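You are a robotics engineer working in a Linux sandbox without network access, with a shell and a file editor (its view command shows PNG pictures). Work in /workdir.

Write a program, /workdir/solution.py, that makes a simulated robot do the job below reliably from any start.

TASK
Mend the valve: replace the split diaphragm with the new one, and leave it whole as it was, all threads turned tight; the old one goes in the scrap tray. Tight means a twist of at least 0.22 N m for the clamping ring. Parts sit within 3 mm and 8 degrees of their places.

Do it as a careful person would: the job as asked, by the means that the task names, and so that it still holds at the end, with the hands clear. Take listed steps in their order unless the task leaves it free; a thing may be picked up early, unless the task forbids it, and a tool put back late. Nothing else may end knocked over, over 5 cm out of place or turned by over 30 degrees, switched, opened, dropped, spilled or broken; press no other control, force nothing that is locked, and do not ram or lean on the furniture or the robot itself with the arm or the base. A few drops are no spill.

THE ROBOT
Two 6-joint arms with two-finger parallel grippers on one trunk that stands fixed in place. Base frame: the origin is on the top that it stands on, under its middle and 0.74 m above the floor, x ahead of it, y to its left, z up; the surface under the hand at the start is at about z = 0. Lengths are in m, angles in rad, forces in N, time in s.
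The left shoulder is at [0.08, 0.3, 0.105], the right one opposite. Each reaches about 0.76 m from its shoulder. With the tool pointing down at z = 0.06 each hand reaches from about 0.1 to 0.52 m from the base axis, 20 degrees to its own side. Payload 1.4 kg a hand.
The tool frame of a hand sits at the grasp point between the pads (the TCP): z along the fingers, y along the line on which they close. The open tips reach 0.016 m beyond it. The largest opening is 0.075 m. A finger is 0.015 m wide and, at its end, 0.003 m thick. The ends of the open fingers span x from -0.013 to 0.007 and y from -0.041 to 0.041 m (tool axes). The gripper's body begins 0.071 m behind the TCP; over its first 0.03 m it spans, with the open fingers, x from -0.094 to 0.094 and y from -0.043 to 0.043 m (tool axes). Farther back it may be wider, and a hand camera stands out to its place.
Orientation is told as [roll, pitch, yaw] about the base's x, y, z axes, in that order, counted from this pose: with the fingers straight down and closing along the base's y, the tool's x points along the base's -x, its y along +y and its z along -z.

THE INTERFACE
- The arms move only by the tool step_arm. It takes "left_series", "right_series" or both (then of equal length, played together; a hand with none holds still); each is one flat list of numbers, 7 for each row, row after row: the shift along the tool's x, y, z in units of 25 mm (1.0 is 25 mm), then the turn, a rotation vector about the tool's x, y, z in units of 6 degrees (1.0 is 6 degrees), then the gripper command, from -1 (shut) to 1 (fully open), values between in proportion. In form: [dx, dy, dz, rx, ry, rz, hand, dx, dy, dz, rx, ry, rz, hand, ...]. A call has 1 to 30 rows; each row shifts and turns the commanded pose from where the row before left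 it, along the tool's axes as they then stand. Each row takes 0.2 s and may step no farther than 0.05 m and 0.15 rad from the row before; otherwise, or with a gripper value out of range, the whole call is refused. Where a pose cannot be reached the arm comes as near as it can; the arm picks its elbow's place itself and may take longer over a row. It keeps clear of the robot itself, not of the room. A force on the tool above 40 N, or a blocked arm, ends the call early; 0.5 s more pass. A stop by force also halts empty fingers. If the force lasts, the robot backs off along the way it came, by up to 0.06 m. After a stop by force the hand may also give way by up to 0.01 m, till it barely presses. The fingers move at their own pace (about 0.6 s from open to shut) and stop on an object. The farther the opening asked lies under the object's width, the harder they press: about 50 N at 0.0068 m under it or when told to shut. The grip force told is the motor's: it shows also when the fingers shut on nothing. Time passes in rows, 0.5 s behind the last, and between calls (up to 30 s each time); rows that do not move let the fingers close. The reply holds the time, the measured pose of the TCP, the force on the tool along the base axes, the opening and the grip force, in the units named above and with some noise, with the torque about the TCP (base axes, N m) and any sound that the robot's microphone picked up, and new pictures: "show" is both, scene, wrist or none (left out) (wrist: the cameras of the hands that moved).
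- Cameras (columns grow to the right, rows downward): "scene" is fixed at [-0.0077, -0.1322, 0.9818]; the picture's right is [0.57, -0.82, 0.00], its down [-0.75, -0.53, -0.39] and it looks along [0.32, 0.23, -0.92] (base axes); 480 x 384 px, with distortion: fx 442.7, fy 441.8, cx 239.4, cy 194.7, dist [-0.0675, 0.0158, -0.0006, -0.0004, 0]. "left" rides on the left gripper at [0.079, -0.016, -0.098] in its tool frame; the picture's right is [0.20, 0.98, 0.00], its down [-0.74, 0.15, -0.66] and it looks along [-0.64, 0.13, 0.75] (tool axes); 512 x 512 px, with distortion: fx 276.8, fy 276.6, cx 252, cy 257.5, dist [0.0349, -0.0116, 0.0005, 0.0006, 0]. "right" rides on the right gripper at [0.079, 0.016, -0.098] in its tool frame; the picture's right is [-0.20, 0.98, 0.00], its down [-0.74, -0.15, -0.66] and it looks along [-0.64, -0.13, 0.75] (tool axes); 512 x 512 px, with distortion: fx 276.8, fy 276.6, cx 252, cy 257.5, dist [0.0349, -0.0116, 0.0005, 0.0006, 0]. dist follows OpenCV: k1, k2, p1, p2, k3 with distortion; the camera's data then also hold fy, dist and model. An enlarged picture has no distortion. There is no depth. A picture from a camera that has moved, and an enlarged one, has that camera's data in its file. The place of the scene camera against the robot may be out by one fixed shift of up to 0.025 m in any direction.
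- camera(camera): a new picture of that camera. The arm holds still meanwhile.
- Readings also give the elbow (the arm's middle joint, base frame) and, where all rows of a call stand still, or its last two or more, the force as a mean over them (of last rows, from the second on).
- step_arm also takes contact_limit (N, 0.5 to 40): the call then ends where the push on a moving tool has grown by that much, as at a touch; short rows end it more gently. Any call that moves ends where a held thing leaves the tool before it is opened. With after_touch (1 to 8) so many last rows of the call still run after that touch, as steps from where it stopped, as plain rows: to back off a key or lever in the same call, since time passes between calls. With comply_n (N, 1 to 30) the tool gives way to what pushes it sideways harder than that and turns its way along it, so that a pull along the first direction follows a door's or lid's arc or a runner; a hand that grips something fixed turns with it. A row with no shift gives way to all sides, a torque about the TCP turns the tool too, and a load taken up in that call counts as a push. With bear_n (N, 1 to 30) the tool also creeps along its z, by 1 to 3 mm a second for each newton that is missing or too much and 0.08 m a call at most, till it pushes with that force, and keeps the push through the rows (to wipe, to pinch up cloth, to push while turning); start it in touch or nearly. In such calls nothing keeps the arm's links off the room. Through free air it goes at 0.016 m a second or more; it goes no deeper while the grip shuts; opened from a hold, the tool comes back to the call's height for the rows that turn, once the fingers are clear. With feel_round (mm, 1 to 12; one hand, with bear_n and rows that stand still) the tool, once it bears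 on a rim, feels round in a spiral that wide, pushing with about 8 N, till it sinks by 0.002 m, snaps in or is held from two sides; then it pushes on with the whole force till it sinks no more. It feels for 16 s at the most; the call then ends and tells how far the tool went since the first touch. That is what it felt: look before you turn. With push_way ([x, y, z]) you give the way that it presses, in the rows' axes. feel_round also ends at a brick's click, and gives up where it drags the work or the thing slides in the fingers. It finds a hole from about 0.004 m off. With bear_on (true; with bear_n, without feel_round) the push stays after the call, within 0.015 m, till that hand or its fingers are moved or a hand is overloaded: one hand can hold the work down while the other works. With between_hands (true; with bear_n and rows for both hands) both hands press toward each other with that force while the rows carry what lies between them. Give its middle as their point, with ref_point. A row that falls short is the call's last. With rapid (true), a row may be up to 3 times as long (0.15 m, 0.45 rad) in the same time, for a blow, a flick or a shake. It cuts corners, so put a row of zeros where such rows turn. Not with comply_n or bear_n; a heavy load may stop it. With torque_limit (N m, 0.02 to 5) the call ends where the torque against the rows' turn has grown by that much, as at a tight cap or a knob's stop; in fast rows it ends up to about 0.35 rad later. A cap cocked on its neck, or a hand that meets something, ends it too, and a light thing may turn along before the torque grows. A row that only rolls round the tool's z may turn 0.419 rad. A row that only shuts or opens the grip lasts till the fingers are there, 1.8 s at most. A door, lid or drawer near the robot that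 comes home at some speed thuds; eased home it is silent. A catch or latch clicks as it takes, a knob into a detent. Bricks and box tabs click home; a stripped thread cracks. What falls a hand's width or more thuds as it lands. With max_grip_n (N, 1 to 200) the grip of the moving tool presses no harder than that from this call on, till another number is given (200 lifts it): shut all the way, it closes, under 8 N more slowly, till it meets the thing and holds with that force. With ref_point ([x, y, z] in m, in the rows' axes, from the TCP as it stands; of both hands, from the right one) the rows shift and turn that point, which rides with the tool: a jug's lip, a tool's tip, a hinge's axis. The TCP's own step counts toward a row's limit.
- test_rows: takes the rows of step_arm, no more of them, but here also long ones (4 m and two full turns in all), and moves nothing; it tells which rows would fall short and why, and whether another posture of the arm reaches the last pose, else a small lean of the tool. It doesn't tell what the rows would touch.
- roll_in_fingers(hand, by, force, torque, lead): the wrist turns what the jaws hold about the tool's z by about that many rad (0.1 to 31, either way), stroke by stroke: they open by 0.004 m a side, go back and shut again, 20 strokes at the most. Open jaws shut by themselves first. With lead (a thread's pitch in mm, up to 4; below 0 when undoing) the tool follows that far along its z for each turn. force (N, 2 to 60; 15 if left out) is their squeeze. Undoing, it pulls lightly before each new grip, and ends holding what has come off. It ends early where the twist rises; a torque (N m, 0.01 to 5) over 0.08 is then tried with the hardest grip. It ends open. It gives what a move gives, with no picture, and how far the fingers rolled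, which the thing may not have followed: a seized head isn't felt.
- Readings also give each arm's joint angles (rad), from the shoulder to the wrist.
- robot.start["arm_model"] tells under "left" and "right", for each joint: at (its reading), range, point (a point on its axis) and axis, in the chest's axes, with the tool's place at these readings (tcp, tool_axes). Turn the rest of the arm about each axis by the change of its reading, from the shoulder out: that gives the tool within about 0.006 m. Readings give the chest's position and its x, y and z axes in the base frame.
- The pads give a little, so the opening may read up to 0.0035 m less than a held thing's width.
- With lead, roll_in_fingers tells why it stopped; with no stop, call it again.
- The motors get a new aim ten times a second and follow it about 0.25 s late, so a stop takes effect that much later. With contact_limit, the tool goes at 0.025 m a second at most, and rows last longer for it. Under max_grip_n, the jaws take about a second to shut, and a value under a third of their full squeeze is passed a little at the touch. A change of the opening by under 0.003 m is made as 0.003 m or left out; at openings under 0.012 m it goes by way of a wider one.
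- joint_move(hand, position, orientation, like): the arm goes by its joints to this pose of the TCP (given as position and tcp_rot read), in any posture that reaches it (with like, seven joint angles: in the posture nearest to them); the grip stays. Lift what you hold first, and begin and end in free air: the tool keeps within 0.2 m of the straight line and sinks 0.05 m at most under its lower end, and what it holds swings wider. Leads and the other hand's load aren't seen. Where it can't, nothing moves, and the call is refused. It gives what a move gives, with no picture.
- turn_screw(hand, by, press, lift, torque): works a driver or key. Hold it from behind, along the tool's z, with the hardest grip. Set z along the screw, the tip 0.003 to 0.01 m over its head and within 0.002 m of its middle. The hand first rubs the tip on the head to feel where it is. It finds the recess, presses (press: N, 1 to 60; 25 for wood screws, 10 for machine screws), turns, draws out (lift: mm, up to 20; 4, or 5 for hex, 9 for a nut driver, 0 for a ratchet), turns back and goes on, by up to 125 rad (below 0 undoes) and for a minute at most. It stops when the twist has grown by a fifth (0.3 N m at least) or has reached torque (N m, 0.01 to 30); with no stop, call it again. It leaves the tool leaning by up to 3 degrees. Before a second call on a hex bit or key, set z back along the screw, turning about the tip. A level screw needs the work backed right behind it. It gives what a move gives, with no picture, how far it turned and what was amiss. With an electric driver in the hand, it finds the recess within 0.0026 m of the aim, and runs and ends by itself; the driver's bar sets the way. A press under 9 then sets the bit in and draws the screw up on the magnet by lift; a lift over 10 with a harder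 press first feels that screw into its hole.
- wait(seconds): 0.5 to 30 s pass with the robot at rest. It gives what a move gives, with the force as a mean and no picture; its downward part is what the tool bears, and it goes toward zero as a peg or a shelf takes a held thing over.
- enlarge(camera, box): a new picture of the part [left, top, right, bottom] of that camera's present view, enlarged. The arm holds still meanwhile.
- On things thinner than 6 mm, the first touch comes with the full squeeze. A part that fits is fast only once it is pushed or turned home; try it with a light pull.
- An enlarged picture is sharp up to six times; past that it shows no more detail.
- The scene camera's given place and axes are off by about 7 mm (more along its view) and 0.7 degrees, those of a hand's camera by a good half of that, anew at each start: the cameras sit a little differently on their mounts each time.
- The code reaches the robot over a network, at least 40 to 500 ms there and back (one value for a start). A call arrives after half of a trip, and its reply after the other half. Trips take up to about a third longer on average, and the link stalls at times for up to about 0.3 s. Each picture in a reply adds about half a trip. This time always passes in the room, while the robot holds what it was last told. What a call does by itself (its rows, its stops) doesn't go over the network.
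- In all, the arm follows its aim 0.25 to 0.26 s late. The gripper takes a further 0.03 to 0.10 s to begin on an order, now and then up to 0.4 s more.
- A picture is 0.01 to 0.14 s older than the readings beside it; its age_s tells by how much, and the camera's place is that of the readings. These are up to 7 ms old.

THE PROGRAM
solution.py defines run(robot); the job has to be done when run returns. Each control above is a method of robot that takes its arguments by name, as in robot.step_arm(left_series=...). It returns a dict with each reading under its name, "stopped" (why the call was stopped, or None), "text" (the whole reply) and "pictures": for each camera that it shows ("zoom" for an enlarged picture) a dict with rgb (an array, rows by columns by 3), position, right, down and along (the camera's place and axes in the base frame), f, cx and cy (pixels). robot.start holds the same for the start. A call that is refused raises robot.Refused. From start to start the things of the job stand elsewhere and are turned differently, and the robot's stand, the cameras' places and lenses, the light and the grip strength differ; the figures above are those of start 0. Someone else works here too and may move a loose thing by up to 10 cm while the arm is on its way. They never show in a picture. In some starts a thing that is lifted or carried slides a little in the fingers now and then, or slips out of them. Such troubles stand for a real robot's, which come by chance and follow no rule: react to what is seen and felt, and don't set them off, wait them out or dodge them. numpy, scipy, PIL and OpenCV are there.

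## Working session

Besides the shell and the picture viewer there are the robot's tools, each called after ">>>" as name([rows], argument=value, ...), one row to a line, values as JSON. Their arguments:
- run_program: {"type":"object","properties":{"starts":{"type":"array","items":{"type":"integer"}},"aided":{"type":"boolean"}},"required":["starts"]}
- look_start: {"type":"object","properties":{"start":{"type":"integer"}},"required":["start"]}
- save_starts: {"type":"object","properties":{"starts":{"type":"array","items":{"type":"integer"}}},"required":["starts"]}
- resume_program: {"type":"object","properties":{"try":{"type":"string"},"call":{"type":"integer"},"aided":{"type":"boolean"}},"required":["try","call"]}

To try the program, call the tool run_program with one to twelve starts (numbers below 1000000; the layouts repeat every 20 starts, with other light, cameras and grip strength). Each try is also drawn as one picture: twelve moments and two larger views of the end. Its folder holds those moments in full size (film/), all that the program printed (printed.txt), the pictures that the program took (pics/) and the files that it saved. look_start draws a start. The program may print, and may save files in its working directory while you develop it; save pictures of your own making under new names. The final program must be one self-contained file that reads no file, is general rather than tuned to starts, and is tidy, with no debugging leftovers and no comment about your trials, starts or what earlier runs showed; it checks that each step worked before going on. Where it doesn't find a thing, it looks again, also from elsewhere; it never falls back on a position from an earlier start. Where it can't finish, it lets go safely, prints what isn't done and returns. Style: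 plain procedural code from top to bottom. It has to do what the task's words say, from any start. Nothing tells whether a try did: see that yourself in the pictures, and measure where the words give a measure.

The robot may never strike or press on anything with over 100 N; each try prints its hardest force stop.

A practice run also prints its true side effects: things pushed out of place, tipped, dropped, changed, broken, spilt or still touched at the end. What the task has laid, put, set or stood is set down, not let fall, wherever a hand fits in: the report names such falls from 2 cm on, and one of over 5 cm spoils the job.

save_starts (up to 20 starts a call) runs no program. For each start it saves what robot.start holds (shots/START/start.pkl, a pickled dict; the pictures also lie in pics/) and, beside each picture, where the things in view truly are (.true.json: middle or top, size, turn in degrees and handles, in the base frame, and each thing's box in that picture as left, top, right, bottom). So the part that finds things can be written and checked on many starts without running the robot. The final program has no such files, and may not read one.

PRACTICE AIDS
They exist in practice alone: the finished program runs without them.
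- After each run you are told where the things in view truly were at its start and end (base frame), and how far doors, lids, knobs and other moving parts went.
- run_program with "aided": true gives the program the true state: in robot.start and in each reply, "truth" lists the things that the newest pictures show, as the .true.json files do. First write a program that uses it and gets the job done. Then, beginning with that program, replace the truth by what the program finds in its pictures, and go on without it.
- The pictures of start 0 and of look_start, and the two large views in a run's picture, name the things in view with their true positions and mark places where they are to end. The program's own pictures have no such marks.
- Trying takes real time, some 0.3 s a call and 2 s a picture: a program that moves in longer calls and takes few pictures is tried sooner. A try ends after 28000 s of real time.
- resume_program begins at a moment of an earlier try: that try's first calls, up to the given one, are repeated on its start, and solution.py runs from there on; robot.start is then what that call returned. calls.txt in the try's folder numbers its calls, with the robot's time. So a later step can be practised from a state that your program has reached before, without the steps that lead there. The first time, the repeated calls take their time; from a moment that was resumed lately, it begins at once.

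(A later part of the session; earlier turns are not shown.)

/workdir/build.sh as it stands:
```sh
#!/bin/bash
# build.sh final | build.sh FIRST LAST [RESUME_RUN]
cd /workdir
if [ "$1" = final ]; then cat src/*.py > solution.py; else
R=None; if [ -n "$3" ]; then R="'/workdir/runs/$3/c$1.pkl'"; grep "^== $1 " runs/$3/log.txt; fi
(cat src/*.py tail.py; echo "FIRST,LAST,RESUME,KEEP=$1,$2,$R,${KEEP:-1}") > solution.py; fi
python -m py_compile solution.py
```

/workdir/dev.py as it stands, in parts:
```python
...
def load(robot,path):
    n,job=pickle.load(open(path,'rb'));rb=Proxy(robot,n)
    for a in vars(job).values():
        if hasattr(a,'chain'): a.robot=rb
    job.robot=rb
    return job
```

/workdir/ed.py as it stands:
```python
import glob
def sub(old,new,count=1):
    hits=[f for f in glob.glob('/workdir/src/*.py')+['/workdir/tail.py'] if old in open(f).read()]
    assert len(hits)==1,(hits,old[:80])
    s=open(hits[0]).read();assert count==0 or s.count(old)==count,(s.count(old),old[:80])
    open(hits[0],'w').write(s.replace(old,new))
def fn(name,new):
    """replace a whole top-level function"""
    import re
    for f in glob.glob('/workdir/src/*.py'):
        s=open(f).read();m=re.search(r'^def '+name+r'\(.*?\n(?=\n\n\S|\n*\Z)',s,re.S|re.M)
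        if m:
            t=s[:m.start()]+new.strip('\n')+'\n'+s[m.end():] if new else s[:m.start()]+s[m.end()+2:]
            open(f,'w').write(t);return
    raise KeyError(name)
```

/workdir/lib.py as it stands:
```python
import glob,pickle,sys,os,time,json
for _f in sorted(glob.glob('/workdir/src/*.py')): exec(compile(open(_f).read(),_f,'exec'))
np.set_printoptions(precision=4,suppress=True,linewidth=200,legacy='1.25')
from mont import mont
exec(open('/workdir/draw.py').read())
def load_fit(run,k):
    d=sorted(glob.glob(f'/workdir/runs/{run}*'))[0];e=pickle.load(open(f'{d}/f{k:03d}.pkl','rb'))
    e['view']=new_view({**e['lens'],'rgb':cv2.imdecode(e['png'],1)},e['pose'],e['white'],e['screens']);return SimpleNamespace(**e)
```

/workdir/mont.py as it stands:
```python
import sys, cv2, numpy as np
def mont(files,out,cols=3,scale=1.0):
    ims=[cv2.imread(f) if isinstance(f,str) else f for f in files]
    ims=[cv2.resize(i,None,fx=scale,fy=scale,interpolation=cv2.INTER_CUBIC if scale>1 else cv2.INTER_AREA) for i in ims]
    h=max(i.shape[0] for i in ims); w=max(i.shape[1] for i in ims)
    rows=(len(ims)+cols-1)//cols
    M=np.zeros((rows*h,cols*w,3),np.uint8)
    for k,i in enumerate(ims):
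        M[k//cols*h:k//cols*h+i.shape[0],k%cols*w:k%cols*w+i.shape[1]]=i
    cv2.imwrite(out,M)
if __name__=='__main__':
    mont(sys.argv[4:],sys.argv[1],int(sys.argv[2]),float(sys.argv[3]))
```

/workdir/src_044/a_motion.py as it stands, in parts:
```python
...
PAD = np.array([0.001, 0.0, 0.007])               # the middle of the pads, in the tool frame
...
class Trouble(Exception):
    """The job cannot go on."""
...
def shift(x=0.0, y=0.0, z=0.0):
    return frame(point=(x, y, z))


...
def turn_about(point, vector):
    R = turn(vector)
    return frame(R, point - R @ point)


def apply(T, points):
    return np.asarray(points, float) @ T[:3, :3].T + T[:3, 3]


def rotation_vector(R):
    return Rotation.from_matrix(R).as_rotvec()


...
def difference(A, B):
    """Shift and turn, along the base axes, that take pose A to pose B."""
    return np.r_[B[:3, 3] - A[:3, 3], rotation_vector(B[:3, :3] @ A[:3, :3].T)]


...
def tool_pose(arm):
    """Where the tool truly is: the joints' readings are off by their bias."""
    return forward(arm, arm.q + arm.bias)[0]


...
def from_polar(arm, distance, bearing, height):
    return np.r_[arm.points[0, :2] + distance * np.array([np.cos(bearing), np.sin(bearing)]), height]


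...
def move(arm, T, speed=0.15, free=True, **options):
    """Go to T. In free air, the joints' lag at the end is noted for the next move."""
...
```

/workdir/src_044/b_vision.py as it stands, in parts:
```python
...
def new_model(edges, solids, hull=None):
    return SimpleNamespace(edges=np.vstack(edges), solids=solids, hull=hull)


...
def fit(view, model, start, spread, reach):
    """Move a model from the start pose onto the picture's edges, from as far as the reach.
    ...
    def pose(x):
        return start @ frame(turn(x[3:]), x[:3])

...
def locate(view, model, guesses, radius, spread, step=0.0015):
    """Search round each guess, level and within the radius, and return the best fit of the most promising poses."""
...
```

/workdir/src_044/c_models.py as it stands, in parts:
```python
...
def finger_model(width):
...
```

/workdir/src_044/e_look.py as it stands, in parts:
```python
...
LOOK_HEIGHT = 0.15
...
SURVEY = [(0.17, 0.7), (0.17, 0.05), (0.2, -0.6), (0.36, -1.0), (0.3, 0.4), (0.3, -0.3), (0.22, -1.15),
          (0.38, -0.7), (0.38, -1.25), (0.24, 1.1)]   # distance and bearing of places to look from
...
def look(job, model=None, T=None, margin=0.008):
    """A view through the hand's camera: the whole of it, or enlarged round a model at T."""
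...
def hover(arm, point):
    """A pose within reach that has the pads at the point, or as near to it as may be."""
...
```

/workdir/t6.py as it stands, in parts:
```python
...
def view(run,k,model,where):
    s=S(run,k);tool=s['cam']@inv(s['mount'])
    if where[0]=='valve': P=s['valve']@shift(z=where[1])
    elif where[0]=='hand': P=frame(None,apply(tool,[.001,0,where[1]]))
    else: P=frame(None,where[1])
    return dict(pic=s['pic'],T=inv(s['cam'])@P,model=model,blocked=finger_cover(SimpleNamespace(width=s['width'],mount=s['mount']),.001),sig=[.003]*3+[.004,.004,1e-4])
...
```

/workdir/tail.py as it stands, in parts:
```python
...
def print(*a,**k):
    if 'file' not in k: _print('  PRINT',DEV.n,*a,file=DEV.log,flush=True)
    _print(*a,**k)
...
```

```bash
cd /workdir && cat > /tmp/c1.py <<'EOF'
from lib import *
fingers=finger_model(0.075); M=new_model([fingers.edges],[])
for k in range(1,6):
    d=load_fit('045_start146',k);view=d.view
    tool=shift(z=0.009)@d.guess
    for rot in (0.002,0.004,0.008,0.02):
        guesses=[shift(z=z)@tool for z in np.arange(-3,4)*0.003]
        T,share,score=locate(view,M,guesses,0.009,[0.004]*3+[rot]*3)
        T2,share2,score2=fit(view,M,T,[0.004]*3+[rot]*3,0.002)
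        o=inv(tool)@T;o2=inv(tool)@T2
        print(k,rot,round(share,2),np.round(o[:3,3]*1e3,1),np.round(rotation_vector(o[:3,:3])*1e3,1),'| refit',round(share2,2),np.round(o2[:3,3]*1e3,1),np.round(rotation_vector(o2[:3,:3])*1e3,1))
EOF
./py /tmp/c1.py
```

```text
1 0.002 0.81 [ 5.  -2.5  1.1] [ 0.4  0.3 -0.2] | refit 0.71 [ 5.6 -2.4 -0.3] [ 0.4  0.5 -0.2]
1 0.004 0.85 [ 6.8 -2.4 -3.8] [-3.1  0.1  1.6] | refit 0.96 [ 6.7 -2.2 -3.6] [-5.3  1.   2.9]
1 0.008 1.0 [ 6.5 -2.  -2.3] [-6.7  7.7  4.1] | refit 1.0 [ 6.7 -1.9 -2.6] [-8.9 11.7  6. ]
1 0.02 1.0 [ 6.7 -1.9 -2.4] [-9.1 12.9  5.5] | refit 1.0 [ 6.7 -1.9 -2.6] [-9.3 13.4  6.1]
2 0.002 0.8 [ 5.  -2.5  1. ] [ 0.4  0.4 -0.2] | refit 0.71 [ 5.6 -2.4 -0.3] [ 0.4  0.5 -0.2]
2 0.004 0.85 [ 6.7 -2.3 -3.6] [-3.   0.1  1.6] | refit 0.91 [ 6.7 -2.2 -3.5] [-5.1  1.1  2.8]
2 0.008 1.0 [ 6.5 -2.  -2.3] [-6.6  7.8  4.2] | refit 1.0 [ 6.7 -1.9 -2.6] [-8.8 12.   6.1]
2 0.02 1.0 [ 6.8 -1.9 -2.7] [-8.5 12.9  7.2] | refit 1.0 [ 6.8 -1.8 -2.5] [-8.4 14.   7.8]
3 0.002 0.8 [ 6.6 -2.4 -3.3] [-0.6 -0.1  0.3] | refit 0.75 [ 6.5 -2.3 -2.8] [-1.1 -0.2  0.6]
3 0.004 0.82 [ 6.7 -2.3 -3.7] [-2.8 -0.   1.5] | refit 0.91 [ 6.8 -2.2 -3.7] [-4.9  0.8  2.6]
3 0.008 0.94 [ 6.7 -2.1 -3.2] [-7.5  7.   3.8] | refit 0.97 [ 6.7 -1.9 -2.8] [-9.4 11.6  5.4]
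3 0.02 0.97 [ 6.8 -1.9 -2.7] [-8.7 13.1  6.7] | refit 0.97 [ 6.8 -1.8 -2.6] [-8.6 14.2  7.3]
4 0.002 0.79 [ 6.7 -2.5 -3.3] [-0.7 -0.1  0.4] | refit 0.75 [ 6.2 -2.4 -2.2] [-1.2 -0.2  0.7]
4 0.004 0.9 [ 7.2 -2.4 -5. ] [-3.5 -0.3  1.8] | refit 0.91 [ 6.9 -2.2 -4.1] [-5.8  0.6  3.1]
4 0.008 1.0 [ 6.5 -2.  -2.2] [-6.6  7.9  4.3] | refit 1.0 [ 6.7 -1.9 -2.6] [-8.9 12.1  6. ]
4 0.02 1.0 [ 6.7 -1.9 -2.4] [-9.3 13.2  5.1] | refit 1.0 [ 6.7 -1.9 -2.6] [-9.6 13.8  5.6]
5 0.002 0.77 [ 5.1 -2.5  0.9] [ 0.4  0.4 -0.2] | refit 0.68 [ 5.7 -2.4 -0.5] [ 0.4  0.5 -0.2]
5 0.004 0.84 [ 6.8 -2.3 -3.7] [-3.   0.1  1.6] | refit 0.93 [ 6.7 -2.2 -3.6] [-5.   1.1  2.8]
5 0.008 1.0 [ 6.5 -2.  -2.3] [-6.5  7.8  4.1] | refit 1.0 [ 6.7 -1.9 -2.6] [-8.8 12.1  6.1]
5 0.02 1.0 [ 6.8 -1.8 -2.6] [-8.3 13.   7.3] | refit 1.0 [ 6.8 -1.8 -2.5] [-8.3 14.   7.9]
```

```bash
cd /workdir && cat > /tmp/c2.py <<'EOF'
from lib import *
from multiprocessing import Pool
fingers=finger_model(0.075); M=new_model([fingers.edges],[])
runs=[os.path.basename(r) for r in sorted(glob.glob('/workdir/runs/0[34][0-9]_start*')) if os.path.exists(r+'/c3.pkl') and os.path.exists(r+'/f001.pkl') and os.path.exists(r+'/c1.pkl') and os.path.basename(r)>='035']
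def one(run):
    d=load_fit(run,1);view=d.view
    tool=shift(z=0.009)@d.guess
    job=pickle.load(open(f'/workdir/runs/{run}/c3.pkl','rb'))[2]
    final=inv(tool)@view.pose@inv(job.mount)     # true tool in the read tool's frame, as finally calibrated
    guesses=[shift(z=z)@tool for z in np.arange(-3,4)*0.003]
    out=[rotation_vector(final[:3,:3])*1e3,apply(final,PAD)*1e3]
    sh=[]
    for rot in (0.002,0.006,0.01):
        T,share,score=locate(view,M,guesses,0.009,[0.004]*3+[rot]*3)
        if rot>0.002: T,share,score=fit(view,M,T,[0.004]*3+[rot]*3,0.002)
        o=inv(tool)@T;out+=[rotation_vector(o[:3,:3])*1e3,apply(o,PAD)*1e3];sh.append(share)
    return run,np.array(out),sh
with Pool(8) as p: R=p.map(one,runs)
for r,o,sh in R: print(r,np.round(sh,2),'final',np.round(o[0],1),'fingers',np.round(o[6],1),'dpad',np.round(o[7]-o[1],2))
A=np.array([o for _,o,_ in R]);pickle.dump(R,open('/tmp/c2.pkl','wb'))
for i,n in [(0,'final'),(2,'.002'),(4,'.006'),(6,'.01')]: print(n,'mean',A[:,i].mean(0),'std',A[:,i].std(0),'corr',[round(np.corrcoef(A[:,0,k],A[:,i,k])[0,1],2) for k in range(3)],'pad diff',(A[:,i+1]-A[:,1]).mean(0),(A[:,i+1]-A[:,1]).std(0))
EOF
nproc; ./py /tmp/c2.py
```

```text
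2
035_start10 [0.99 1.   1.  ] final [-6.3 -0.1  0.6] fingers [-5.7 -0.3  3.7] dpad [-0.02  0.36  0.1 ]
035_start11 [1. 1. 1.] final [2.5 1.4 0.1] fingers [ 0.7 -0.3  1.4] dpad [ 0.01  0.03 -0.04]
035_start12 [0.91 1.   1.  ] final [ 5.3 10.  -0.4] fingers [ 8.1  9.2 -4.8] dpad [-0.44 -0.36  2.09]
035_start13 [1. 1. 1.] final [-3.9 -0.6  0.4] fingers [-2.7 -1.   1.6] dpad [-0.08  0.15  0.03]
035_start14 [1. 1. 1.] final [-5.4 -1.6 -0.2] fingers [ 1.6  0.8 -1.3] dpad [ 0.17 -0.12 -0.17]
035_start15 [1. 1. 1.] final [-2.6 -0.2  0.4] fingers [-2.6 -0.2  2.2] dpad [ 0.09  0.14 -0.25]
035_start16 [0.96 1.   1.  ] final [0.6 5.6 0.3] fingers [-5.4 10.   4. ] dpad [0.32 0.36 0.06]
035_start18 [0.99 1.   1.  ] final [ 3.6  4.3 -0.1] fingers [ 2.9  7.2 -0.9] dpad [ 0.2  -0.14 -0.05]
035_start6 [1. 1. 1.] final [-1.6  1.  -0.3] fingers [ 1.6  0.  -2.9] dpad [ 0.04 -0.17 -0.05]
035_start7 [1. 1. 1.] final [ 0.2  3.5 -0.3] fingers [ 2.2  5.8 -2.3] dpad [ 0.32 -0.23 -0.4 ]
035_start8 [1. 1. 1.] final [-4.8 11.4 -0. ] fingers [-1.   9.5  0.5] dpad [0.23 0.08 0.16]
035_start9 [0.97 1.   1.  ] final [-1.1  7.6  0.3] fingers [-2.9  9.   3.4] dpad [0.04 0.26 0.86]
036_start0 [1. 1. 1.] final [-1.9 -0.7  0.2] fingers [-0.6 -1.   1.8] dpad [-0.14  0.1   0.23]
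036_start1 [0.96 1.   1.  ] final [ 1.7  0.  -0.4] fingers [ 6.3 -4.1 -4.8] dpad [-0.2  -0.48  0.02]
036_start13 [1. 1. 1.] final [-2.9 -0.2  0.3] fingers [-2.7 -1.   1.6] dpad [-0.01  0.14 -0.17]
036_start14 [1. 1. 1.] final [-0.1  0.5 -0.3] fingers [ 1.6  0.8 -1.3] dpad [ 0.28 -0.14 -0.46]
036_start17 [1. 1. 1.] final [ 2.7  3.9 -0.3] fingers [ 3.8  5.2 -0.7] dpad [-0.1  -0.1   0.76]
036_start18 [1. 1. 1.] final [ 2.   3.3 -0.1] fingers [ 2.7  7.  -0.9] dpad [ 0.24 -0.16 -0.13]
036_start19 [1. 1. 1.] final [-3.8  4.4  0.1] fingers [-2.2  6.9 -0.9] dpad [0.1  0.07 0.14]
036_start20 [1. 1. 1.] final [ 1.4 -0.  -0.5] fingers [ 4.7  0.6 -3.8] dpad [-0.09 -0.3   0.35]
036_start23 [1. 1. 1.] final [0.6 2.8 0.1] fingers [-0.4  4.9  2.3] dpad [0.05 0.12 0.22]
036_start6 [1. 1. 1.] final [-0.6  0.1 -0.3] fingers [ 1.5  0.  -2.9] dpad [ 0.15 -0.19 -0.37]
036_start8 [1. 1. 1.] final [-3.3  7.3  0. ] fingers [-1.   9.5  0.5] dpad [0.23 0.08 0.21]
036_start9 [0.97 1.   1.  ] final [-3.   7.2  0.3] fingers [-2.9  9.   3.4] dpad [0.05 0.26 0.87]
037_start100 [1. 1. 1.] final [-1.   1.6 -0. ] fingers [-0.3  3.6  0.2] dpad [ 0.39 -0.01 -0.79]
037_start101 [1. 1. 1.] final [-2.3  1.   0.3] fingers [-2.5  2.5  3. ] dpad [-0.06  0.23  0.47]
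037_start102 [1. 1. 1.] final [1.  2.1 0.2] fingers [-0.3 -0.   1.5] dpad [0.   0.06 0.17]
037_start103 [1. 1. 1.] final [ 1.9  1.1 -0.5] fingers [ 3.4  2.5 -2. ] dpad [ 0.03 -0.18  0.11]
037_start104 [0.99 1.   1.  ] final [-5.3  2.1  0.4] fingers [-5.9  6.   5.5] dpad [0.   0.49 0.64]
037_start105 [1. 1. 1.] final [ 2.   3.3 -0.3] fingers [ 2.8  4.5 -1.5] dpad [ 0.05 -0.14  0.22]
037_start106 [1. 1. 1.] final [ 2.7  1.3 -0.4] fingers [ 5.1  2.1 -1.7] dpad [ 0.23 -0.3  -0.52]
037_start107 [1. 1. 1.] final [ 0.2 -0.2 -0.3] fingers [ 2.  -0.1 -1.8] dpad [-0.18 -0.1   0.35]
037_start108 [0.97 1.   1.  ] final [-5.9  8.4  0.3] fingers [-3.  10.9  1.4] dpad [-0.42  0.33  2.64]
037_start109 [1. 1. 1.] final [-0.2  1.5 -0. ] fingers [1.1 0.7 0.3] dpad [-0.31  0.02  0.8 ]
037_start110 [1. 1. 1.] final [ 1.7  1.8 -0.2] fingers [ 2.7  2.4 -0. ] dpad [ 0.03 -0.08  0.11]
037_start111 [1. 1. 1.] final [-6.4  1.1  0.5] fingers [-4.9  3.4  1.2] dpad [0.05 0.22 0.14]
040_start112 [1. 1. 1.] final [-7.8  4.3  0.4] fingers [-5.9  3.8  2.4] dpad [ 0.17  0.29 -0.28]
040_start113 [1. 1. 1.] final [-4.   2.1  0.3] fingers [-3.4  3.   0.7] dpad [ 0.16  0.13 -0.33]
040_start114 [1. 1. 1.] final [-0.9  3.6 -0. ] fingers [ 0.2  4.1 -0.6] dpad [ 0.01 -0.02  0.3 ]
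040_start115 [0.93 1.   1.  ] final [ 4.7 -0.3 -0.4] fingers [ 9.7  0.3 -5.8] dpad [-0.01 -0.66 -0.24]
040_start116 [1. 1. 1.] final [-1.2 10.  -0.2] fingers [ 2.3 10.4 -2.6] dpad [ 0.46 -0.23 -0.45]
040_start117 [0.99 1.   1.  ] final [-2.8  5.3  0.3] fingers [-3.1  5.9  3.2] dpad [0.12 0.24 0.25]
040_start118 [1. 1. 1.] final [-4.9  0.1  0.5] fingers [-5.   2.1  1. ] dpad [-0.07  0.24  0.37]
040_start119 [0.99 1.   1.  ] final [-3.1  4.9  0.3] fingers [-4.5  7.8  3.3] dpad [0.06 0.32 0.6 ]
040_start120 [1. 1. 1.] final [-2.3  2.6 -0. ] fingers [ 0.5  5.  -0.1] dpad [0.04 0.   0.31]
040_start121 [0.99 1.   1.  ] final [ 1.5  1.1 -0.5] fingers [ 6.2  2.2 -5.4] dpad [-0.27 -0.38  0.69]
040_start122 [0.96 0.97 1.  ] final [ 6.6 12.  -0.2] fingers [ 8.9 11.4 -2.9] dpad [-1.15 -0.25  4.03]
040_start123 [1. 1. 1.] final [-1.4  0.   0.4] fingers [-3.3  2.3  1.6] dpad [0.03 0.17 0.3 ]
043_start124 [1. 1. 1.] final [-0.6 -3.1 -0.1] fingers [ 1.1 -1.2 -0.2] dpad [-0.07 -0.03  0.08]
043_start125 [1.   0.99 1.  ] final [ 3.2  2.7 -0.1] fingers [2.3 5.3 1.3] dpad [ 0.34 -0.07 -0.33]
043_start126 [0.97 0.96 1.  ] final [-1.5  8.3  0.1] fingers [ 1.8 11.9 -0.3] dpad [-0.9   0.22  4.02]
043_start127 [0.99 0.97 1.  ] final [-3.8  5.9  0.3] fingers [-6.3  8.8  3.7] dpad [-0.14  0.49  1.2 ]
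043_start128 [1. 1. 1.] final [-3.5  2.8  0.3] fingers [-2.5  4.6  1.8] dpad [0.02 0.18 0.38]
043_start129 [0.99 1.   1.  ] final [ 1.2  2.2 -0.1] fingers [ 5.6  1.5 -3.6] dpad [-0.94 -0.2   2.59]
043_start130 [1. 1. 1.] final [ 1.8  5.  -0.1] fingers [2.2 6.6 1. ] dpad [ 0.21 -0.05  0.01]
043_start131 [1. 1. 1.] final [-4.1  2.4  0.5] fingers [-4.9  2.9  1.5] dpad [ 0.18  0.21 -0.29]
043_start132 [1. 1. 1.] final [ 1.5  1.3 -0. ] fingers [1.6 1.  1.6] dpad [-0.04  0.03  0.14]
043_start133 [1. 1. 1.] final [ 1.2  5.8 -0.2] fingers [3.1 6.2 0.8] dpad [ 0.35 -0.14 -0.27]
043_start134 [0.88 0.97 1.  ] final [ 4.6  8.3 -0.3] fingers [10.4  9.5 -5.2] dpad [-0.41 -0.5   1.8 ]
043_start135 [1. 1. 1.] final [ 1.7  1.9 -0.2] fingers [ 3.4  2.5 -0.8] dpad [-0.07 -0.12  0.39]
045_start136 [1. 1. 1.] final [ 0.1  3.2 -0.1] fingers [ 0.8  3.  -0.6] dpad [ 0.1  -0.05 -0.18]
045_start137 [1. 1. 1.] final [-4.3  3.6  0.1] fingers [-4.1  5.7  0.5] dpad [ 0.57  0.14 -1.04]
045_start138 [1. 1. 1.] final [ 2.8  0.8 -0.4] fingers [ 5.3  1.9 -1.3] dpad [-0.2  -0.18  0.71]
045_start139 [1. 1. 1.] final [-1.9 -0.9  0.2] fingers [-1.6 -0.7  1.3] dpad [ 0.1   0.07 -0.33]
045_start140 [1. 1. 1.] final [-2.1  5.8 -0.1] fingers [ 0.2  9.8 -0.3] dpad [0.24 0.   0.17]
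045_start141 [1. 1. 1.] final [ 0.7  0.4 -0.2] fingers [ 1.9  1.9 -1.5] dpad [ 0.09 -0.12 -0.13]
045_start142 [0.94 1.   1.  ] final [-6.3  0.8  0.4] fingers [-10.4  -1.1   3.7] dpad [ 0.57  0.47 -1.58]
045_start143 [1. 1. 1.] final [-0.3 -0.4  0.3] fingers [-2.2  0.9  2.3] dpad [ 0.08  0.15 -0.24]
045_start144 [1. 1. 1.] final [ 1.5 -0.1 -0.2] fingers [ 3.6  1.7 -0.9] dpad [-0.32 -0.09  0.94]
045_start145 [0.97 1.   1.  ] final [ 1.9  0.2 -0.2] fingers [ 4.6  0.9 -0.8] dpad [-0.51 -0.1   1.54]
045_start147 [1. 1. 1.] final [-1.6  4.9 -0.1] fingers [-0.1  9.4 -2.3] dpad [ 0.24 -0.08  0.12]
final mean [-0.7827  2.8616  0.0023] std [3.0908 3.2145 0.2902] corr [1.0, 1.0, 1.0] pad diff [0. 0. 0.] [0. 0. 0.]
.002 mean [ 0.029   0.1739 -0.0055] std [0.5415 0.2148 0.2771] corr [0.73, 0.4, 0.98] pad diff [-0.0192  0.0035  0.0569] [0.1587 0.032  0.4384]
.006 mean [0.2873 2.7517 0.0258] std [3.7594 2.5762 2.0081] corr [0.83, 0.87, 0.91] pad diff [ 0.0148 -0.0004  0.1881] [0.2826 0.2094 0.7852]
.01 mean [0.3624 3.9087 0.0204] std [4.0764 3.8171 2.4537] corr [0.85, 0.91, 0.86] pad diff [0.0036 0.0056 0.3319] [0.3019 0.2336 0.9398]
```

```bash
cd /workdir && cat > /tmp/e.py <<'EOF'
from ed import *
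fn('calibrate_camera','''
def calibrate_camera(job):
    """Find where the camera sits on the hand, by the outline of the fingers."""
    arm, spread = job.arm, [0.004] * 3 + [0.008] * 3
    fingers = new_model([finger_model(arm.width).edges], [])
    for distance, bearing in SURVEY[:5]:
        move(arm, hover(arm, from_polar(arm, distance, bearing, LOOK_HEIGHT)))
        tool = tool_pose(arm)
        view = look(job, fingers, tool)
        view.screens = []
        rough = locate(view, fingers, [shift(z=z) @ tool for z in np.arange(-5, 6) * 0.003], 0.015, spread)
        T, share, _ = fit(view, fingers, rough.pose, spread, 0.002)
        if share > 0.85:
            job.mount = inv(T) @ view.pose
            return
    raise Trouble("the hand's camera does not show the fingers clearly")
''')
EOF
./py /tmp/e.py; cat > /tmp/c3.py <<'EOF'
from lib import *
from multiprocessing import Pool
fingers=new_model([finger_model(0.075).edges],[]);spread=[0.004]*3+[0.008]*3
R=pickle.load(open('/tmp/c2.pkl','rb'))
def one(a):
    run,o,_=a
    d=load_fit(run,1);view=d.view
    tool=shift(z=0.009)@d.guess
    out=[]
    rng=np.random.default_rng(hash(run)%1000)
    rough=locate(view,fingers,[shift(z=z)@tool for z in np.arange(-5,6)*0.003],0.015,spread)
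    T,share,_=fit(view,fingers,rough.pose,spread,0.002)
    out.append((share,apply(inv(tool)@T,PAD)*1e3-o[7],rotation_vector((inv(tool)@T)[:3,:3])*1e3-o[6]))
    # a worse mount than any seen: 9 mm and 1.3 degrees from the true one
    u,w=rng.normal(size=(2,3));cam=view.pose[:3,3]
    bad=shift(*0.009*u/norm(u))@turn_about(cam,0.023*w/norm(w))@T
    rough=locate(view,fingers,[shift(z=z)@bad for z in np.arange(-5,6)*0.003],0.015,spread)
    T2,share,_=fit(view,fingers,rough.pose,spread,0.002)
    out.append((share,(apply(T2,PAD)-apply(T,PAD))*1e3,difference(T,T2)[3:]*1e3))
    return run,out
with Pool(2) as p: Q=p.map(one,R)
for i in (0,1):
    print('min share',min(o[i][0] for _,o in Q),'max dpad',max(norm(o[i][1]) for _,o in Q),'max drot',max(norm(o[i][2]) for _,o in Q))
for r,o in Q:
    if o[1][0]<0.95 or norm(o[1][1])>1: print(r,o[1])
EOF
./py /tmp/c3.py; python lint.py
```

```text
min share 0.9850746268656716 max dpad 0.23904579754973443 max drot 1.7736086920833756
min share 0.9411764705882353 max dpad 3.5478696640797907 max drot 22.358004060287314
035_start12 (0.9850746268656716, array([-0.0319,  0.2693, -1.0976]), array([-7.1307,  3.9839, -8.0155]))
035_start16 (0.9552238805970149, array([-0.7988, -0.7002,  3.3851]), array([ 11.8546, -10.2378,  -3.6778]))
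035_start6 (0.9855072463768116, array([-0.6602, -0.1313,  1.3249]), array([ -1.0825,  -8.3382, -18.6262]))
035_start7 (0.984375, array([-0.3802, -0.2112,  1.2261]), array([ 2.8979, -5.9618, -7.1629]))
036_start0 (0.9705882352941176, array([-0.7273, -0.1386,  1.2819]), array([ -2.362 ,  -7.8932, -20.7846]))
036_start1 (0.9710144927536232, array([ 0.1694,  0.2952, -1.2381]), array([-3.787 ,  5.5567, -0.0644]))
036_start6 (0.9850746268656716, array([-0.3685, -0.1727,  1.2467]), array([ 4.2067, -5.0455, -5.0675]))
037_start102 (0.9696969696969697, array([-0.0436, -0.4492,  1.4698]), array([ 8.0248, -3.2553, 10.2887]))
037_start108 (0.9852941176470589, array([ 0.7328,  0.1308, -1.6287]), array([ 1.0133,  9.6996, 20.0886]))
040_start112 (0.9850746268656716, array([-0.7108, -0.2468,  1.5986]), array([  0.9034,  -7.0922, -15.5446]))
040_start116 (0.9701492537313433, array([ 0.4818,  0.1028, -1.3316]), array([-2.9981,  7.8728, 11.543 ]))
040_start120 (0.9722222222222222, array([-0.6417, -0.1066,  0.8935]), array([ -3.4381,  -6.2056, -20.019 ]))
040_start121 (0.9850746268656716, array([-0.5142, -0.1467,  1.246 ]), array([  1.3547,  -7.8029, -13.3105]))
040_start122 (0.9411764705882353, array([-0.5027, -0.3462,  1.7701]), array([ 2.8376, -9.6376, -9.681 ]))
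043_start125 (0.9850746268656716, array([ 0.1942,  0.246 , -1.2012]), array([-6.7958,  3.2341, -3.8193]))
043_start126 (0.9710144927536232, array([-0.6582, -0.1671,  0.8308]), array([ -3.5543,  -3.5768, -17.6444]))
043_start127 (0.9565217391304348, array([-0.5512, -0.7952,  3.2402]), array([13.6869, -6.5085,  7.2937]))
043_start133 (0.9852941176470589, array([-0.544 , -0.1186,  0.8481]), array([ -2.2829,  -6.9993, -17.6583]))
043_start135 (0.9571428571428572, array([ 0.5129,  0.629 , -2.8629]), array([-12.6248,   7.8478,  -4.9703]))
045_start140 (0.9852941176470589, array([ 0.5533,  0.1636, -1.3968]), array([-1.5654,  8.4167, 14.5997]))
045_start145 (0.9848484848484849, array([ 0.0821, -0.3317,  1.0929]), array([ 8.1215, -1.6541, 12.6755]))
unused []
lines 1696 longest 120 over 125: 0
```

```bash
cd /workdir && ./build.sh 0 18
```

```text
(no output)
```

>>> run_program(starts=[146,148,149,150,151,152,153,154,155,156,157,158], aided=true)

```text
start 146: the program ran to its end; ended at 1138 s after 607 calls; force stops 0; side effects: none; picture: runs/046_start146/film.png
truly, at the start (base frame, m): returned valve body middle [0.274, 0.144, 0.024], turned -148.0 degrees; new diaphragm middle [0.307, 0.296, 0.019], turned -154.0 degrees; solenoid coil middle [0.276, 0.141, 0.077], turned -148.0 degrees; clamping ring middle [0.274, 0.144, 0.049], turned -148.0 degrees; coil cap middle [0.274, 0.144, 0.104], turned -148.0 degrees; solenoid valve leaflet middle [0.564, 0.286, 0.133], turned -88.0 degrees; valve repair tray middle [0.294, 0.393, 0.006], turned -76.0 degrees; scrap tray middle [0.358, -0.106, 0.014], turned -62.0 degrees
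truly, at the end (base frame, m): returned valve body middle [0.274, 0.144, 0.024], turned -148.0 degrees; solenoid coil middle [0.275, 0.141, 0.077], turned -150.0 degrees; clamping ring middle [0.274, 0.144, 0.049], turned -125.0 degrees; coil cap middle [0.274, 0.144, 0.104], turned -148.0 degrees; split diaphragm middle [0.332, -0.091, 0.018], turned -165.0 degrees; scrap tray top [0.358, -0.106, 0.004], turned -62.0 degrees; valve repair tray middle [0.294, 0.393, 0.006], turned -76.0 degrees; solenoid valve leaflet middle [0.564, 0.286, 0.133], turned -88.0 degrees; scrap tray middle [0.358, -0.106, 0.014], turned -62.0 degrees
The ring was turned tight with 0.33 N m.
calls 607 real 888

start 148: the program ran to its end; ended at 1139 s after 598 calls; force stops 0; side effects: none; picture: runs/046_start148/film.png
truly, at the start (base frame, m): returned valve body middle [0.409, 0.169, 0.024], turned -108.0 degrees; new diaphragm middle [0.314, 0.411, 0.019], turned 49.0 degrees; solenoid coil middle [0.413, 0.168, 0.077], turned -108.0 degrees; clamping ring middle [0.409, 0.169, 0.049], turned -108.0 degrees; coil cap middle [0.409, 0.169, 0.104], turned -108.0 degrees; scrap tray top [0.34, -0.099, 0.004], turned -119.0 degrees; valve repair tray middle [0.337, 0.448, 0.006], turned -77.0 degrees; solenoid valve leaflet middle [0.611, 0.213, 0.133], turned -87.0 degrees; scrap tray middle [0.34, -0.099, 0.014], turned -119.0 degrees
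truly, at the end (base frame, m): returned valve body middle [0.409, 0.169, 0.024], turned -108.0 degrees; solenoid coil middle [0.412, 0.168, 0.077], turned -106.0 degrees; clamping ring middle [0.409, 0.169, 0.049], turned -87.0 degrees; coil cap middle [0.41, 0.169, 0.104], turned -108.0 degrees; split diaphragm middle [0.339, -0.071, 0.018], turned -141.0 degrees; scrap tray top [0.34, -0.099, 0.004], turned -119.0 degrees; valve repair tray middle [0.337, 0.448, 0.006], turned -77.0 degrees; solenoid valve leaflet middle [0.611, 0.213, 0.133], turned -87.0 degrees; scrap tray middle [0.34, -0.099, 0.014], turned -119.0 degrees
The ring was turned tight with 0.33 N m.
calls 598 real 895

start 149: the program ran to its end; ended at 1182 s after 598 calls; force stops 0; side effects: none; picture: runs/046_start149/film.png
truly, at the start (base frame, m): returned valve body middle [0.235, 0.01, 0.024], turned -48.0 degrees; new diaphragm middle [0.307, 0.174, 0.019], turned -63.0 degrees; solenoid coil middle [0.238, 0.013, 0.077], turned -48.0 degrees; clamping ring middle [0.235, 0.01, 0.049], turned -48.0 degrees; coil cap middle [0.235, 0.01, 0.104], turned -48.0 degrees; scrap tray top [0.256, -0.246, 0.004], turned -71.0 degrees; valve repair tray middle [0.299, 0.258, 0.006], turned -87.0 degrees; scrap tray middle [0.256, -0.246, 0.014], turned -71.0 degrees; solenoid valve leaflet middle [0.537, 0.123, 0.133], turned -88.0 degrees
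truly, at the end (base frame, m): returned valve body middle [0.235, 0.01, 0.024], turned -48.0 degrees; solenoid coil middle [0.237, 0.012, 0.077], turned -48.0 degrees; clamping ring middle [0.235, 0.01, 0.049], turned -26.0 degrees; coil cap middle [0.235, 0.01, 0.104], turned -45.0 degrees; split diaphragm middle [0.244, -0.232, 0.018], turned -60.0 degrees; scrap tray top [0.259, -0.255, 0.004], turned -70.0 degrees; valve repair tray middle [0.299, 0.258, 0.006], turned -87.0 degrees; scrap tray middle [0.259, -0.255, 0.014], turned -70.0 degrees; solenoid valve leaflet middle [0.537, 0.123, 0.133], turned -88.0 degrees
The ring was turned tight with 0.36 N m.
calls 598 real 943

start 150: the program ran to its end; ended at 1183 s after 623 calls; force stops 0; side effects: none; picture: runs/046_start150/film.png
truly, at the start (base frame, m): returned valve body middle [0.197, 0.073, 0.024], turned -39.0 degrees; new diaphragm middle [0.338, 0.365, 0.019], turned -37.0 degrees; solenoid coil middle [0.199, 0.076, 0.077], turned -39.0 degrees; clamping ring middle [0.197, 0.073, 0.049], turned -39.0 degrees; coil cap middle [0.197, 0.073, 0.104], turned -39.0 degrees; scrap tray top [0.374, -0.141, 0.004], turned -57.0 degrees; valve repair tray middle [0.367, 0.389, 0.006], turned -84.0 degrees; scrap tray middle [0.374, -0.141, 0.014], turned -57.0 degrees; solenoid valve leaflet middle [0.619, 0.131, 0.133], turned -93.0 degrees
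truly, at the end (base frame, m): returned valve body middle [0.197, 0.073, 0.024], turned -40.0 degrees; new diaphragm middle [0.196, 0.073, 0.056], turned -81.0 degrees; core tube middle [0.196, 0.073, 0.077], turned -34.0 degrees; solenoid coil middle [0.199, 0.075, 0.077], turned -39.0 degrees; clamping ring middle [0.197, 0.073, 0.049], turned -17.0 degrees; coil cap middle [0.196, 0.073, 0.104], turned -40.0 degrees; split diaphragm middle [0.347, -0.131, 0.018], turned -37.0 degrees; scrap tray top [0.374, -0.141, 0.004], turned -57.0 degrees; valve repair tray middle [0.367, 0.389, 0.006], turned -84.0 degrees; solenoid valve leaflet middle [0.619, 0.131, 0.133], turned -93.0 degrees; scrap tray middle [0.374, -0.141, 0.014], turned -57.0 degrees
Looking for the core tube: it is not seen where it was
The ring was turned tight with 0.35 N m.
calls 623 real 952

start 151: the program ran to its end; ended at 1106 s after 586 calls; force stops 0; side effects: none; picture: runs/046_start151/film.png
truly, at the start (base frame, m): returned valve body middle [0.219, 0.066, 0.024], turned -133.0 degrees; new diaphragm middle [0.333, 0.329, 0.019], turned -8.0 degrees; solenoid coil middle [0.222, 0.064, 0.077], turned -133.0 degrees; clamping ring middle [0.219, 0.066, 0.049], turned -133.0 degrees; coil cap middle [0.219, 0.066, 0.104], turned -133.0 degrees; scrap tray top [0.297, -0.205, 0.004], turned -52.0 degrees; valve repair tray middle [0.353, 0.354, 0.006], turned -84.0 degrees; scrap tray middle [0.297, -0.205, 0.014], turned -52.0 degrees; solenoid valve leaflet middle [0.575, -0.014, 0.133], turned -91.0 degrees
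truly, at the end (base frame, m): returned valve body middle [0.22, 0.066, 0.024], turned -132.0 degrees; solenoid coil middle [0.222, 0.065, 0.077], turned -132.0 degrees; clamping ring middle [0.22, 0.066, 0.049], turned -109.0 degrees; coil cap middle [0.219, 0.067, 0.104], turned -132.0 degrees; split diaphragm middle [0.298, -0.189, 0.018], turned -143.0 degrees; scrap tray top [0.297, -0.205, 0.004], turned -52.0 degrees; valve repair tray middle [0.353, 0.354, 0.006], turned -84.0 degrees; scrap tray middle [0.297, -0.205, 0.014], turned -52.0 degrees; solenoid valve leaflet middle [0.575, -0.014, 0.133], turned -91.0 degrees
The ring was turned tight with 0.35 N m.
calls 586 real 905

start 152: the program ran to its end; ended at 1202 s after 604 calls; force stops 0; side effects: none; picture: runs/046_start152/film.png
truly, at the start (base frame, m): returned valve body middle [0.23, 0.05, 0.024], turned -71.0 degrees; new diaphragm middle [0.366, 0.34, 0.019], turned -29.0 degrees; solenoid coil middle [0.234, 0.051, 0.077], turned -71.0 degrees; clamping ring middle [0.23, 0.05, 0.049], turned -71.0 degrees; coil cap middle [0.23, 0.05, 0.104], turned -71.0 degrees; scrap tray top [0.308, -0.209, 0.004], turned -102.0 degrees; valve repair tray middle [0.37, 0.362, 0.006], turned -82.0 degrees; scrap tray middle [0.308, -0.209, 0.014], turned -102.0 degrees; solenoid valve leaflet middle [0.588, -0.032, 0.133], turned -90.0 degrees
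truly, at the end (base frame, m): returned valve body middle [0.23, 0.05, 0.024], turned -71.0 degrees; solenoid coil middle [0.233, 0.051, 0.077], turned -72.0 degrees; clamping ring middle [0.23, 0.05, 0.049], turned -54.0 degrees; coil cap middle [0.23, 0.05, 0.104], turned -71.0 degrees; split diaphragm middle [0.301, -0.187, 0.018], turned -80.0 degrees; scrap tray top [0.308, -0.21, 0.004], turned -102.0 degrees; valve repair tray middle [0.37, 0.362, 0.006], turned -82.0 degrees; scrap tray middle [0.308, -0.21, 0.014], turned -102.0 degrees
The ring was turned tight with 0.35 N m.
calls 604 real 945

start 153: the program ran to its end; ended at 1172 s after 570 calls; force stops 0; side effects: none; picture: runs/046_start153/film.png
truly, at the start (base frame, m): returned valve body middle [0.177, 0.068, 0.024], turned -38.0 degrees; new diaphragm middle [0.295, 0.333, 0.019], turned -117.0 degrees; solenoid coil middle [0.179, 0.071, 0.077], turned -38.0 degrees; clamping ring middle [0.177, 0.068, 0.049], turned -38.0 degrees; coil cap middle [0.177, 0.068, 0.104], turned -38.0 degrees; scrap tray top [0.31, -0.133, 0.004], turned -109.0 degrees; solenoid valve leaflet middle [0.522, 0.205, 0.133], turned -89.0 degrees; valve repair tray middle [0.295, 0.361, 0.006], turned -91.0 degrees; scrap tray middle [0.31, -0.133, 0.014], turned -109.0 degrees
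truly, at the end (base frame, m): returned valve body middle [0.177, 0.068, 0.024], turned -38.0 degrees; solenoid coil middle [0.179, 0.071, 0.077], turned -36.0 degrees; clamping ring middle [0.177, 0.068, 0.049], turned -14.0 degrees; coil cap middle [0.176, 0.068, 0.104], turned -38.0 degrees; split diaphragm middle [0.304, -0.103, 0.018], turned -33.0 degrees; scrap tray top [0.31, -0.133, 0.004], turned -109.0 degrees; valve repair tray middle [0.295, 0.361, 0.006], turned -91.0 degrees; solenoid valve leaflet middle [0.522, 0.205, 0.133], turned -89.0 degrees; scrap tray middle [0.31, -0.133, 0.014], turned -109.0 degrees
The ring was turned tight with 0.36 N m.
calls 570 real 900

start 154: the program ran to its end; ended at 1312 s after 656 calls; force stops 0; side effects: none; picture: runs/046_start154/film.png
truly, at the start (base frame, m): returned valve body middle [0.341, 0.096, 0.024], turned -85.0 degrees; new diaphragm middle [0.24, 0.358, 0.019], turned 149.0 degrees; solenoid coil middle [0.344, 0.096, 0.077], turned -85.0 degrees; clamping ring middle [0.341, 0.096, 0.049], turned -85.0 degrees; coil cap middle [0.341, 0.096, 0.104], turned -85.0 degrees; scrap tray top [0.272, -0.145, 0.004], turned -102.0 degrees; valve repair tray middle [0.253, 0.367, 0.006], turned -99.0 degrees; scrap tray middle [0.272, -0.145, 0.014], turned -102.0 degrees; solenoid valve leaflet middle [0.536, 0.0, 0.133], turned -89.0 degrees
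truly, at the end (base frame, m): returned valve body middle [0.341, 0.096, 0.024], turned -85.0 degrees; solenoid coil middle [0.343, 0.096, 0.077], turned -86.0 degrees; clamping ring middle [0.341, 0.096, 0.049], turned -63.0 degrees; coil cap middle [0.34, 0.096, 0.104], turned -86.0 degrees; split diaphragm middle [0.26, -0.115, 0.018], turned -114.0 degrees; scrap tray top [0.272, -0.145, 0.004], turned -102.0 degrees; valve repair tray middle [0.253, 0.367, 0.006], turned -99.0 degrees; scrap tray middle [0.272, -0.145, 0.014], turned -102.0 degrees; solenoid valve leaflet middle [0.536, 0.0, 0.133], turned -89.0 degrees
Trying to put the ring on: stopped in row 7 (left hand): the held thing left the tool; the commanded pose is now the measured one
The ring was turned tight with 0.35 N m.
calls 656 real 978

start 155: the program ran to its end; ended at 1198 s after 598 calls; force stops 0; side effects: none; picture: runs/046_start155/film.png
truly, at the start (base frame, m): returned valve body middle [0.316, 0.151, 0.024], turned -137.0 degrees; new diaphragm middle [0.276, 0.41, 0.019], turned 140.0 degrees; solenoid coil middle [0.318, 0.149, 0.077], turned -137.0 degrees; clamping ring middle [0.316, 0.151, 0.049], turned -137.0 degrees; coil cap middle [0.316, 0.151, 0.104], turned -137.0 degrees; scrap tray top [0.321, -0.087, 0.004], turned -108.0 degrees; valve repair tray middle [0.283, 0.451, 0.006], turned -87.0 degrees; solenoid valve leaflet middle [0.548, 0.108, 0.133], turned -95.0 degrees; scrap tray middle [0.321, -0.087, 0.014], turned -108.0 degrees
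truly, at the end (base frame, m): returned valve body middle [0.316, 0.151, 0.024], turned -137.0 degrees; solenoid coil middle [0.317, 0.149, 0.077], turned -138.0 degrees; clamping ring middle [0.316, 0.151, 0.049], turned -116.0 degrees; coil cap middle [0.315, 0.152, 0.104], turned -136.0 degrees; split diaphragm middle [0.316, -0.054, 0.018], turned -160.0 degrees; scrap tray top [0.321, -0.087, 0.004], turned -108.0 degrees; valve repair tray middle [0.283, 0.451, 0.006], turned -87.0 degrees; solenoid valve leaflet middle [0.548, 0.108, 0.133], turned -95.0 degrees; scrap tray middle [0.321, -0.087, 0.014], turned -108.0 degrees
The ring was turned tight with 0.34 N m.
Trying to put the coil on: stopped in row 9 (left hand): the held thing left the tool; the commanded pose is now the measured one
calls 598 real 933

start 156: the program ran to its end; ended at 1206 s after 633 calls; force stops 0; side effects: none; picture: runs/046_start156/film.png
truly, at the start (base frame, m): returned valve body middle [0.402, 0.082, 0.024], turned -55.0 degrees; new diaphragm middle [0.258, 0.244, 0.019], turned -92.0 degrees; solenoid coil middle [0.405, 0.084, 0.077], turned -55.0 degrees; clamping ring middle [0.402, 0.082, 0.049], turned -55.0 degrees; coil cap middle [0.402, 0.082, 0.104], turned -55.0 degrees; scrap tray top [0.299, -0.141, 0.004], turned -118.0 degrees; valve repair tray middle [0.32, 0.323, 0.006], turned -92.0 degrees; scrap tray middle [0.299, -0.141, 0.014], turned -118.0 degrees; solenoid valve leaflet middle [0.622, 0.027, 0.133], turned -91.0 degrees
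truly, at the end (base frame, m): returned valve body middle [0.402, 0.082, 0.024], turned -55.0 degrees; solenoid coil middle [0.404, 0.084, 0.077], turned -53.0 degrees; clamping ring middle [0.402, 0.082, 0.049], turned -132.0 degrees; coil cap middle [0.402, 0.082, 0.104], turned -55.0 degrees; split diaphragm middle [0.296, -0.113, 0.018], turned -82.0 degrees; scrap tray top [0.299, -0.141, 0.004], turned -118.0 degrees; valve repair tray middle [0.32, 0.323, 0.006], turned -92.0 degrees; scrap tray middle [0.299, -0.141, 0.014], turned -118.0 degrees; solenoid valve leaflet middle [0.622, 0.027, 0.133], turned -91.0 degrees
The ring was turned tight with 0.33 N m.
calls 633 real 949

start 157: the program ran to its end; ended at 1212 s after 564 calls; force stops 0; side effects: none; picture: runs/046_start157/film.png
truly, at the start (base frame, m): returned valve body middle [0.303, 0.153, 0.024], turned -41.0 degrees; new diaphragm middle [0.301, 0.459, 0.019], turned 143.0 degrees; solenoid coil middle [0.306, 0.155, 0.077], turned -41.0 degrees; clamping ring middle [0.303, 0.153, 0.049], turned -41.0 degrees; coil cap middle [0.303, 0.153, 0.104], turned -41.0 degrees; scrap tray top [0.331, -0.108, 0.004], turned -119.0 degrees; valve repair tray middle [0.328, 0.465, 0.006], turned -81.0 degrees; scrap tray middle [0.331, -0.108, 0.014], turned -119.0 degrees; solenoid valve leaflet middle [0.596, 0.143, 0.133], turned -96.0 degrees
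truly, at the end (base frame, m): returned valve body middle [0.303, 0.153, 0.024], turned -41.0 degrees; solenoid coil middle [0.305, 0.156, 0.077], turned -39.0 degrees; clamping ring middle [0.303, 0.153, 0.049], turned -18.0 degrees; coil cap middle [0.303, 0.153, 0.104], turned -41.0 degrees; split diaphragm middle [0.333, -0.08, 0.018], turned -64.0 degrees; scrap tray top [0.331, -0.108, 0.004], turned -119.0 degrees; valve repair tray middle [0.328, 0.465, 0.006], turned -81.0 degrees; solenoid valve leaflet middle [0.596, 0.143, 0.133], turned -96.0 degrees; scrap tray middle [0.331, -0.108, 0.014], turned -119.0 degrees
The ring was turned tight with 0.34 N m.
calls 564 real 930

start 158: the program ran to its end; ended at 1238 s after 595 calls; force stops 0; side effects: none; picture: runs/046_start158/film.png
truly, at the start (base frame, m): returned valve body middle [0.275, 0.189, 0.024], turned -73.0 degrees; new diaphragm middle [0.158, 0.394, 0.019], turned -100.0 degrees; solenoid coil middle [0.279, 0.19, 0.077], turned -73.0 degrees; clamping ring middle [0.275, 0.189, 0.049], turned -73.0 degrees; coil cap middle [0.275, 0.189, 0.104], turned -73.0 degrees; scrap tray top [0.205, -0.057, 0.004], turned -114.0 degrees; solenoid valve leaflet middle [0.526, 0.219, 0.133], turned -89.0 degrees; valve repair tray middle [0.211, 0.483, 0.006], turned -95.0 degrees; scrap tray middle [0.205, -0.057, 0.014], turned -114.0 degrees
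truly, at the end (base frame, m): returned valve body middle [0.275, 0.189, 0.024], turned -73.0 degrees; core tube middle [0.275, 0.189, 0.077], turned -72.0 degrees; solenoid coil middle [0.278, 0.19, 0.077], turned -75.0 degrees; clamping ring middle [0.275, 0.189, 0.049], turned -47.0 degrees; coil cap middle [0.275, 0.189, 0.104], turned -74.0 degrees; split diaphragm middle [0.19, -0.081, 0.018], turned -118.0 degrees; scrap tray top [0.205, -0.057, 0.004], turned -114.0 degrees; solenoid valve leaflet middle [0.526, 0.219, 0.133], turned -89.0 degrees; valve repair tray middle [0.212, 0.483, 0.006], turned -95.0 degrees; scrap tray middle [0.205, -0.057, 0.014], turned -114.0 degrees
Looking for the core tube: it is not seen where it was
The ring was turned tight with 0.38 N m.
calls 595 real 993
```

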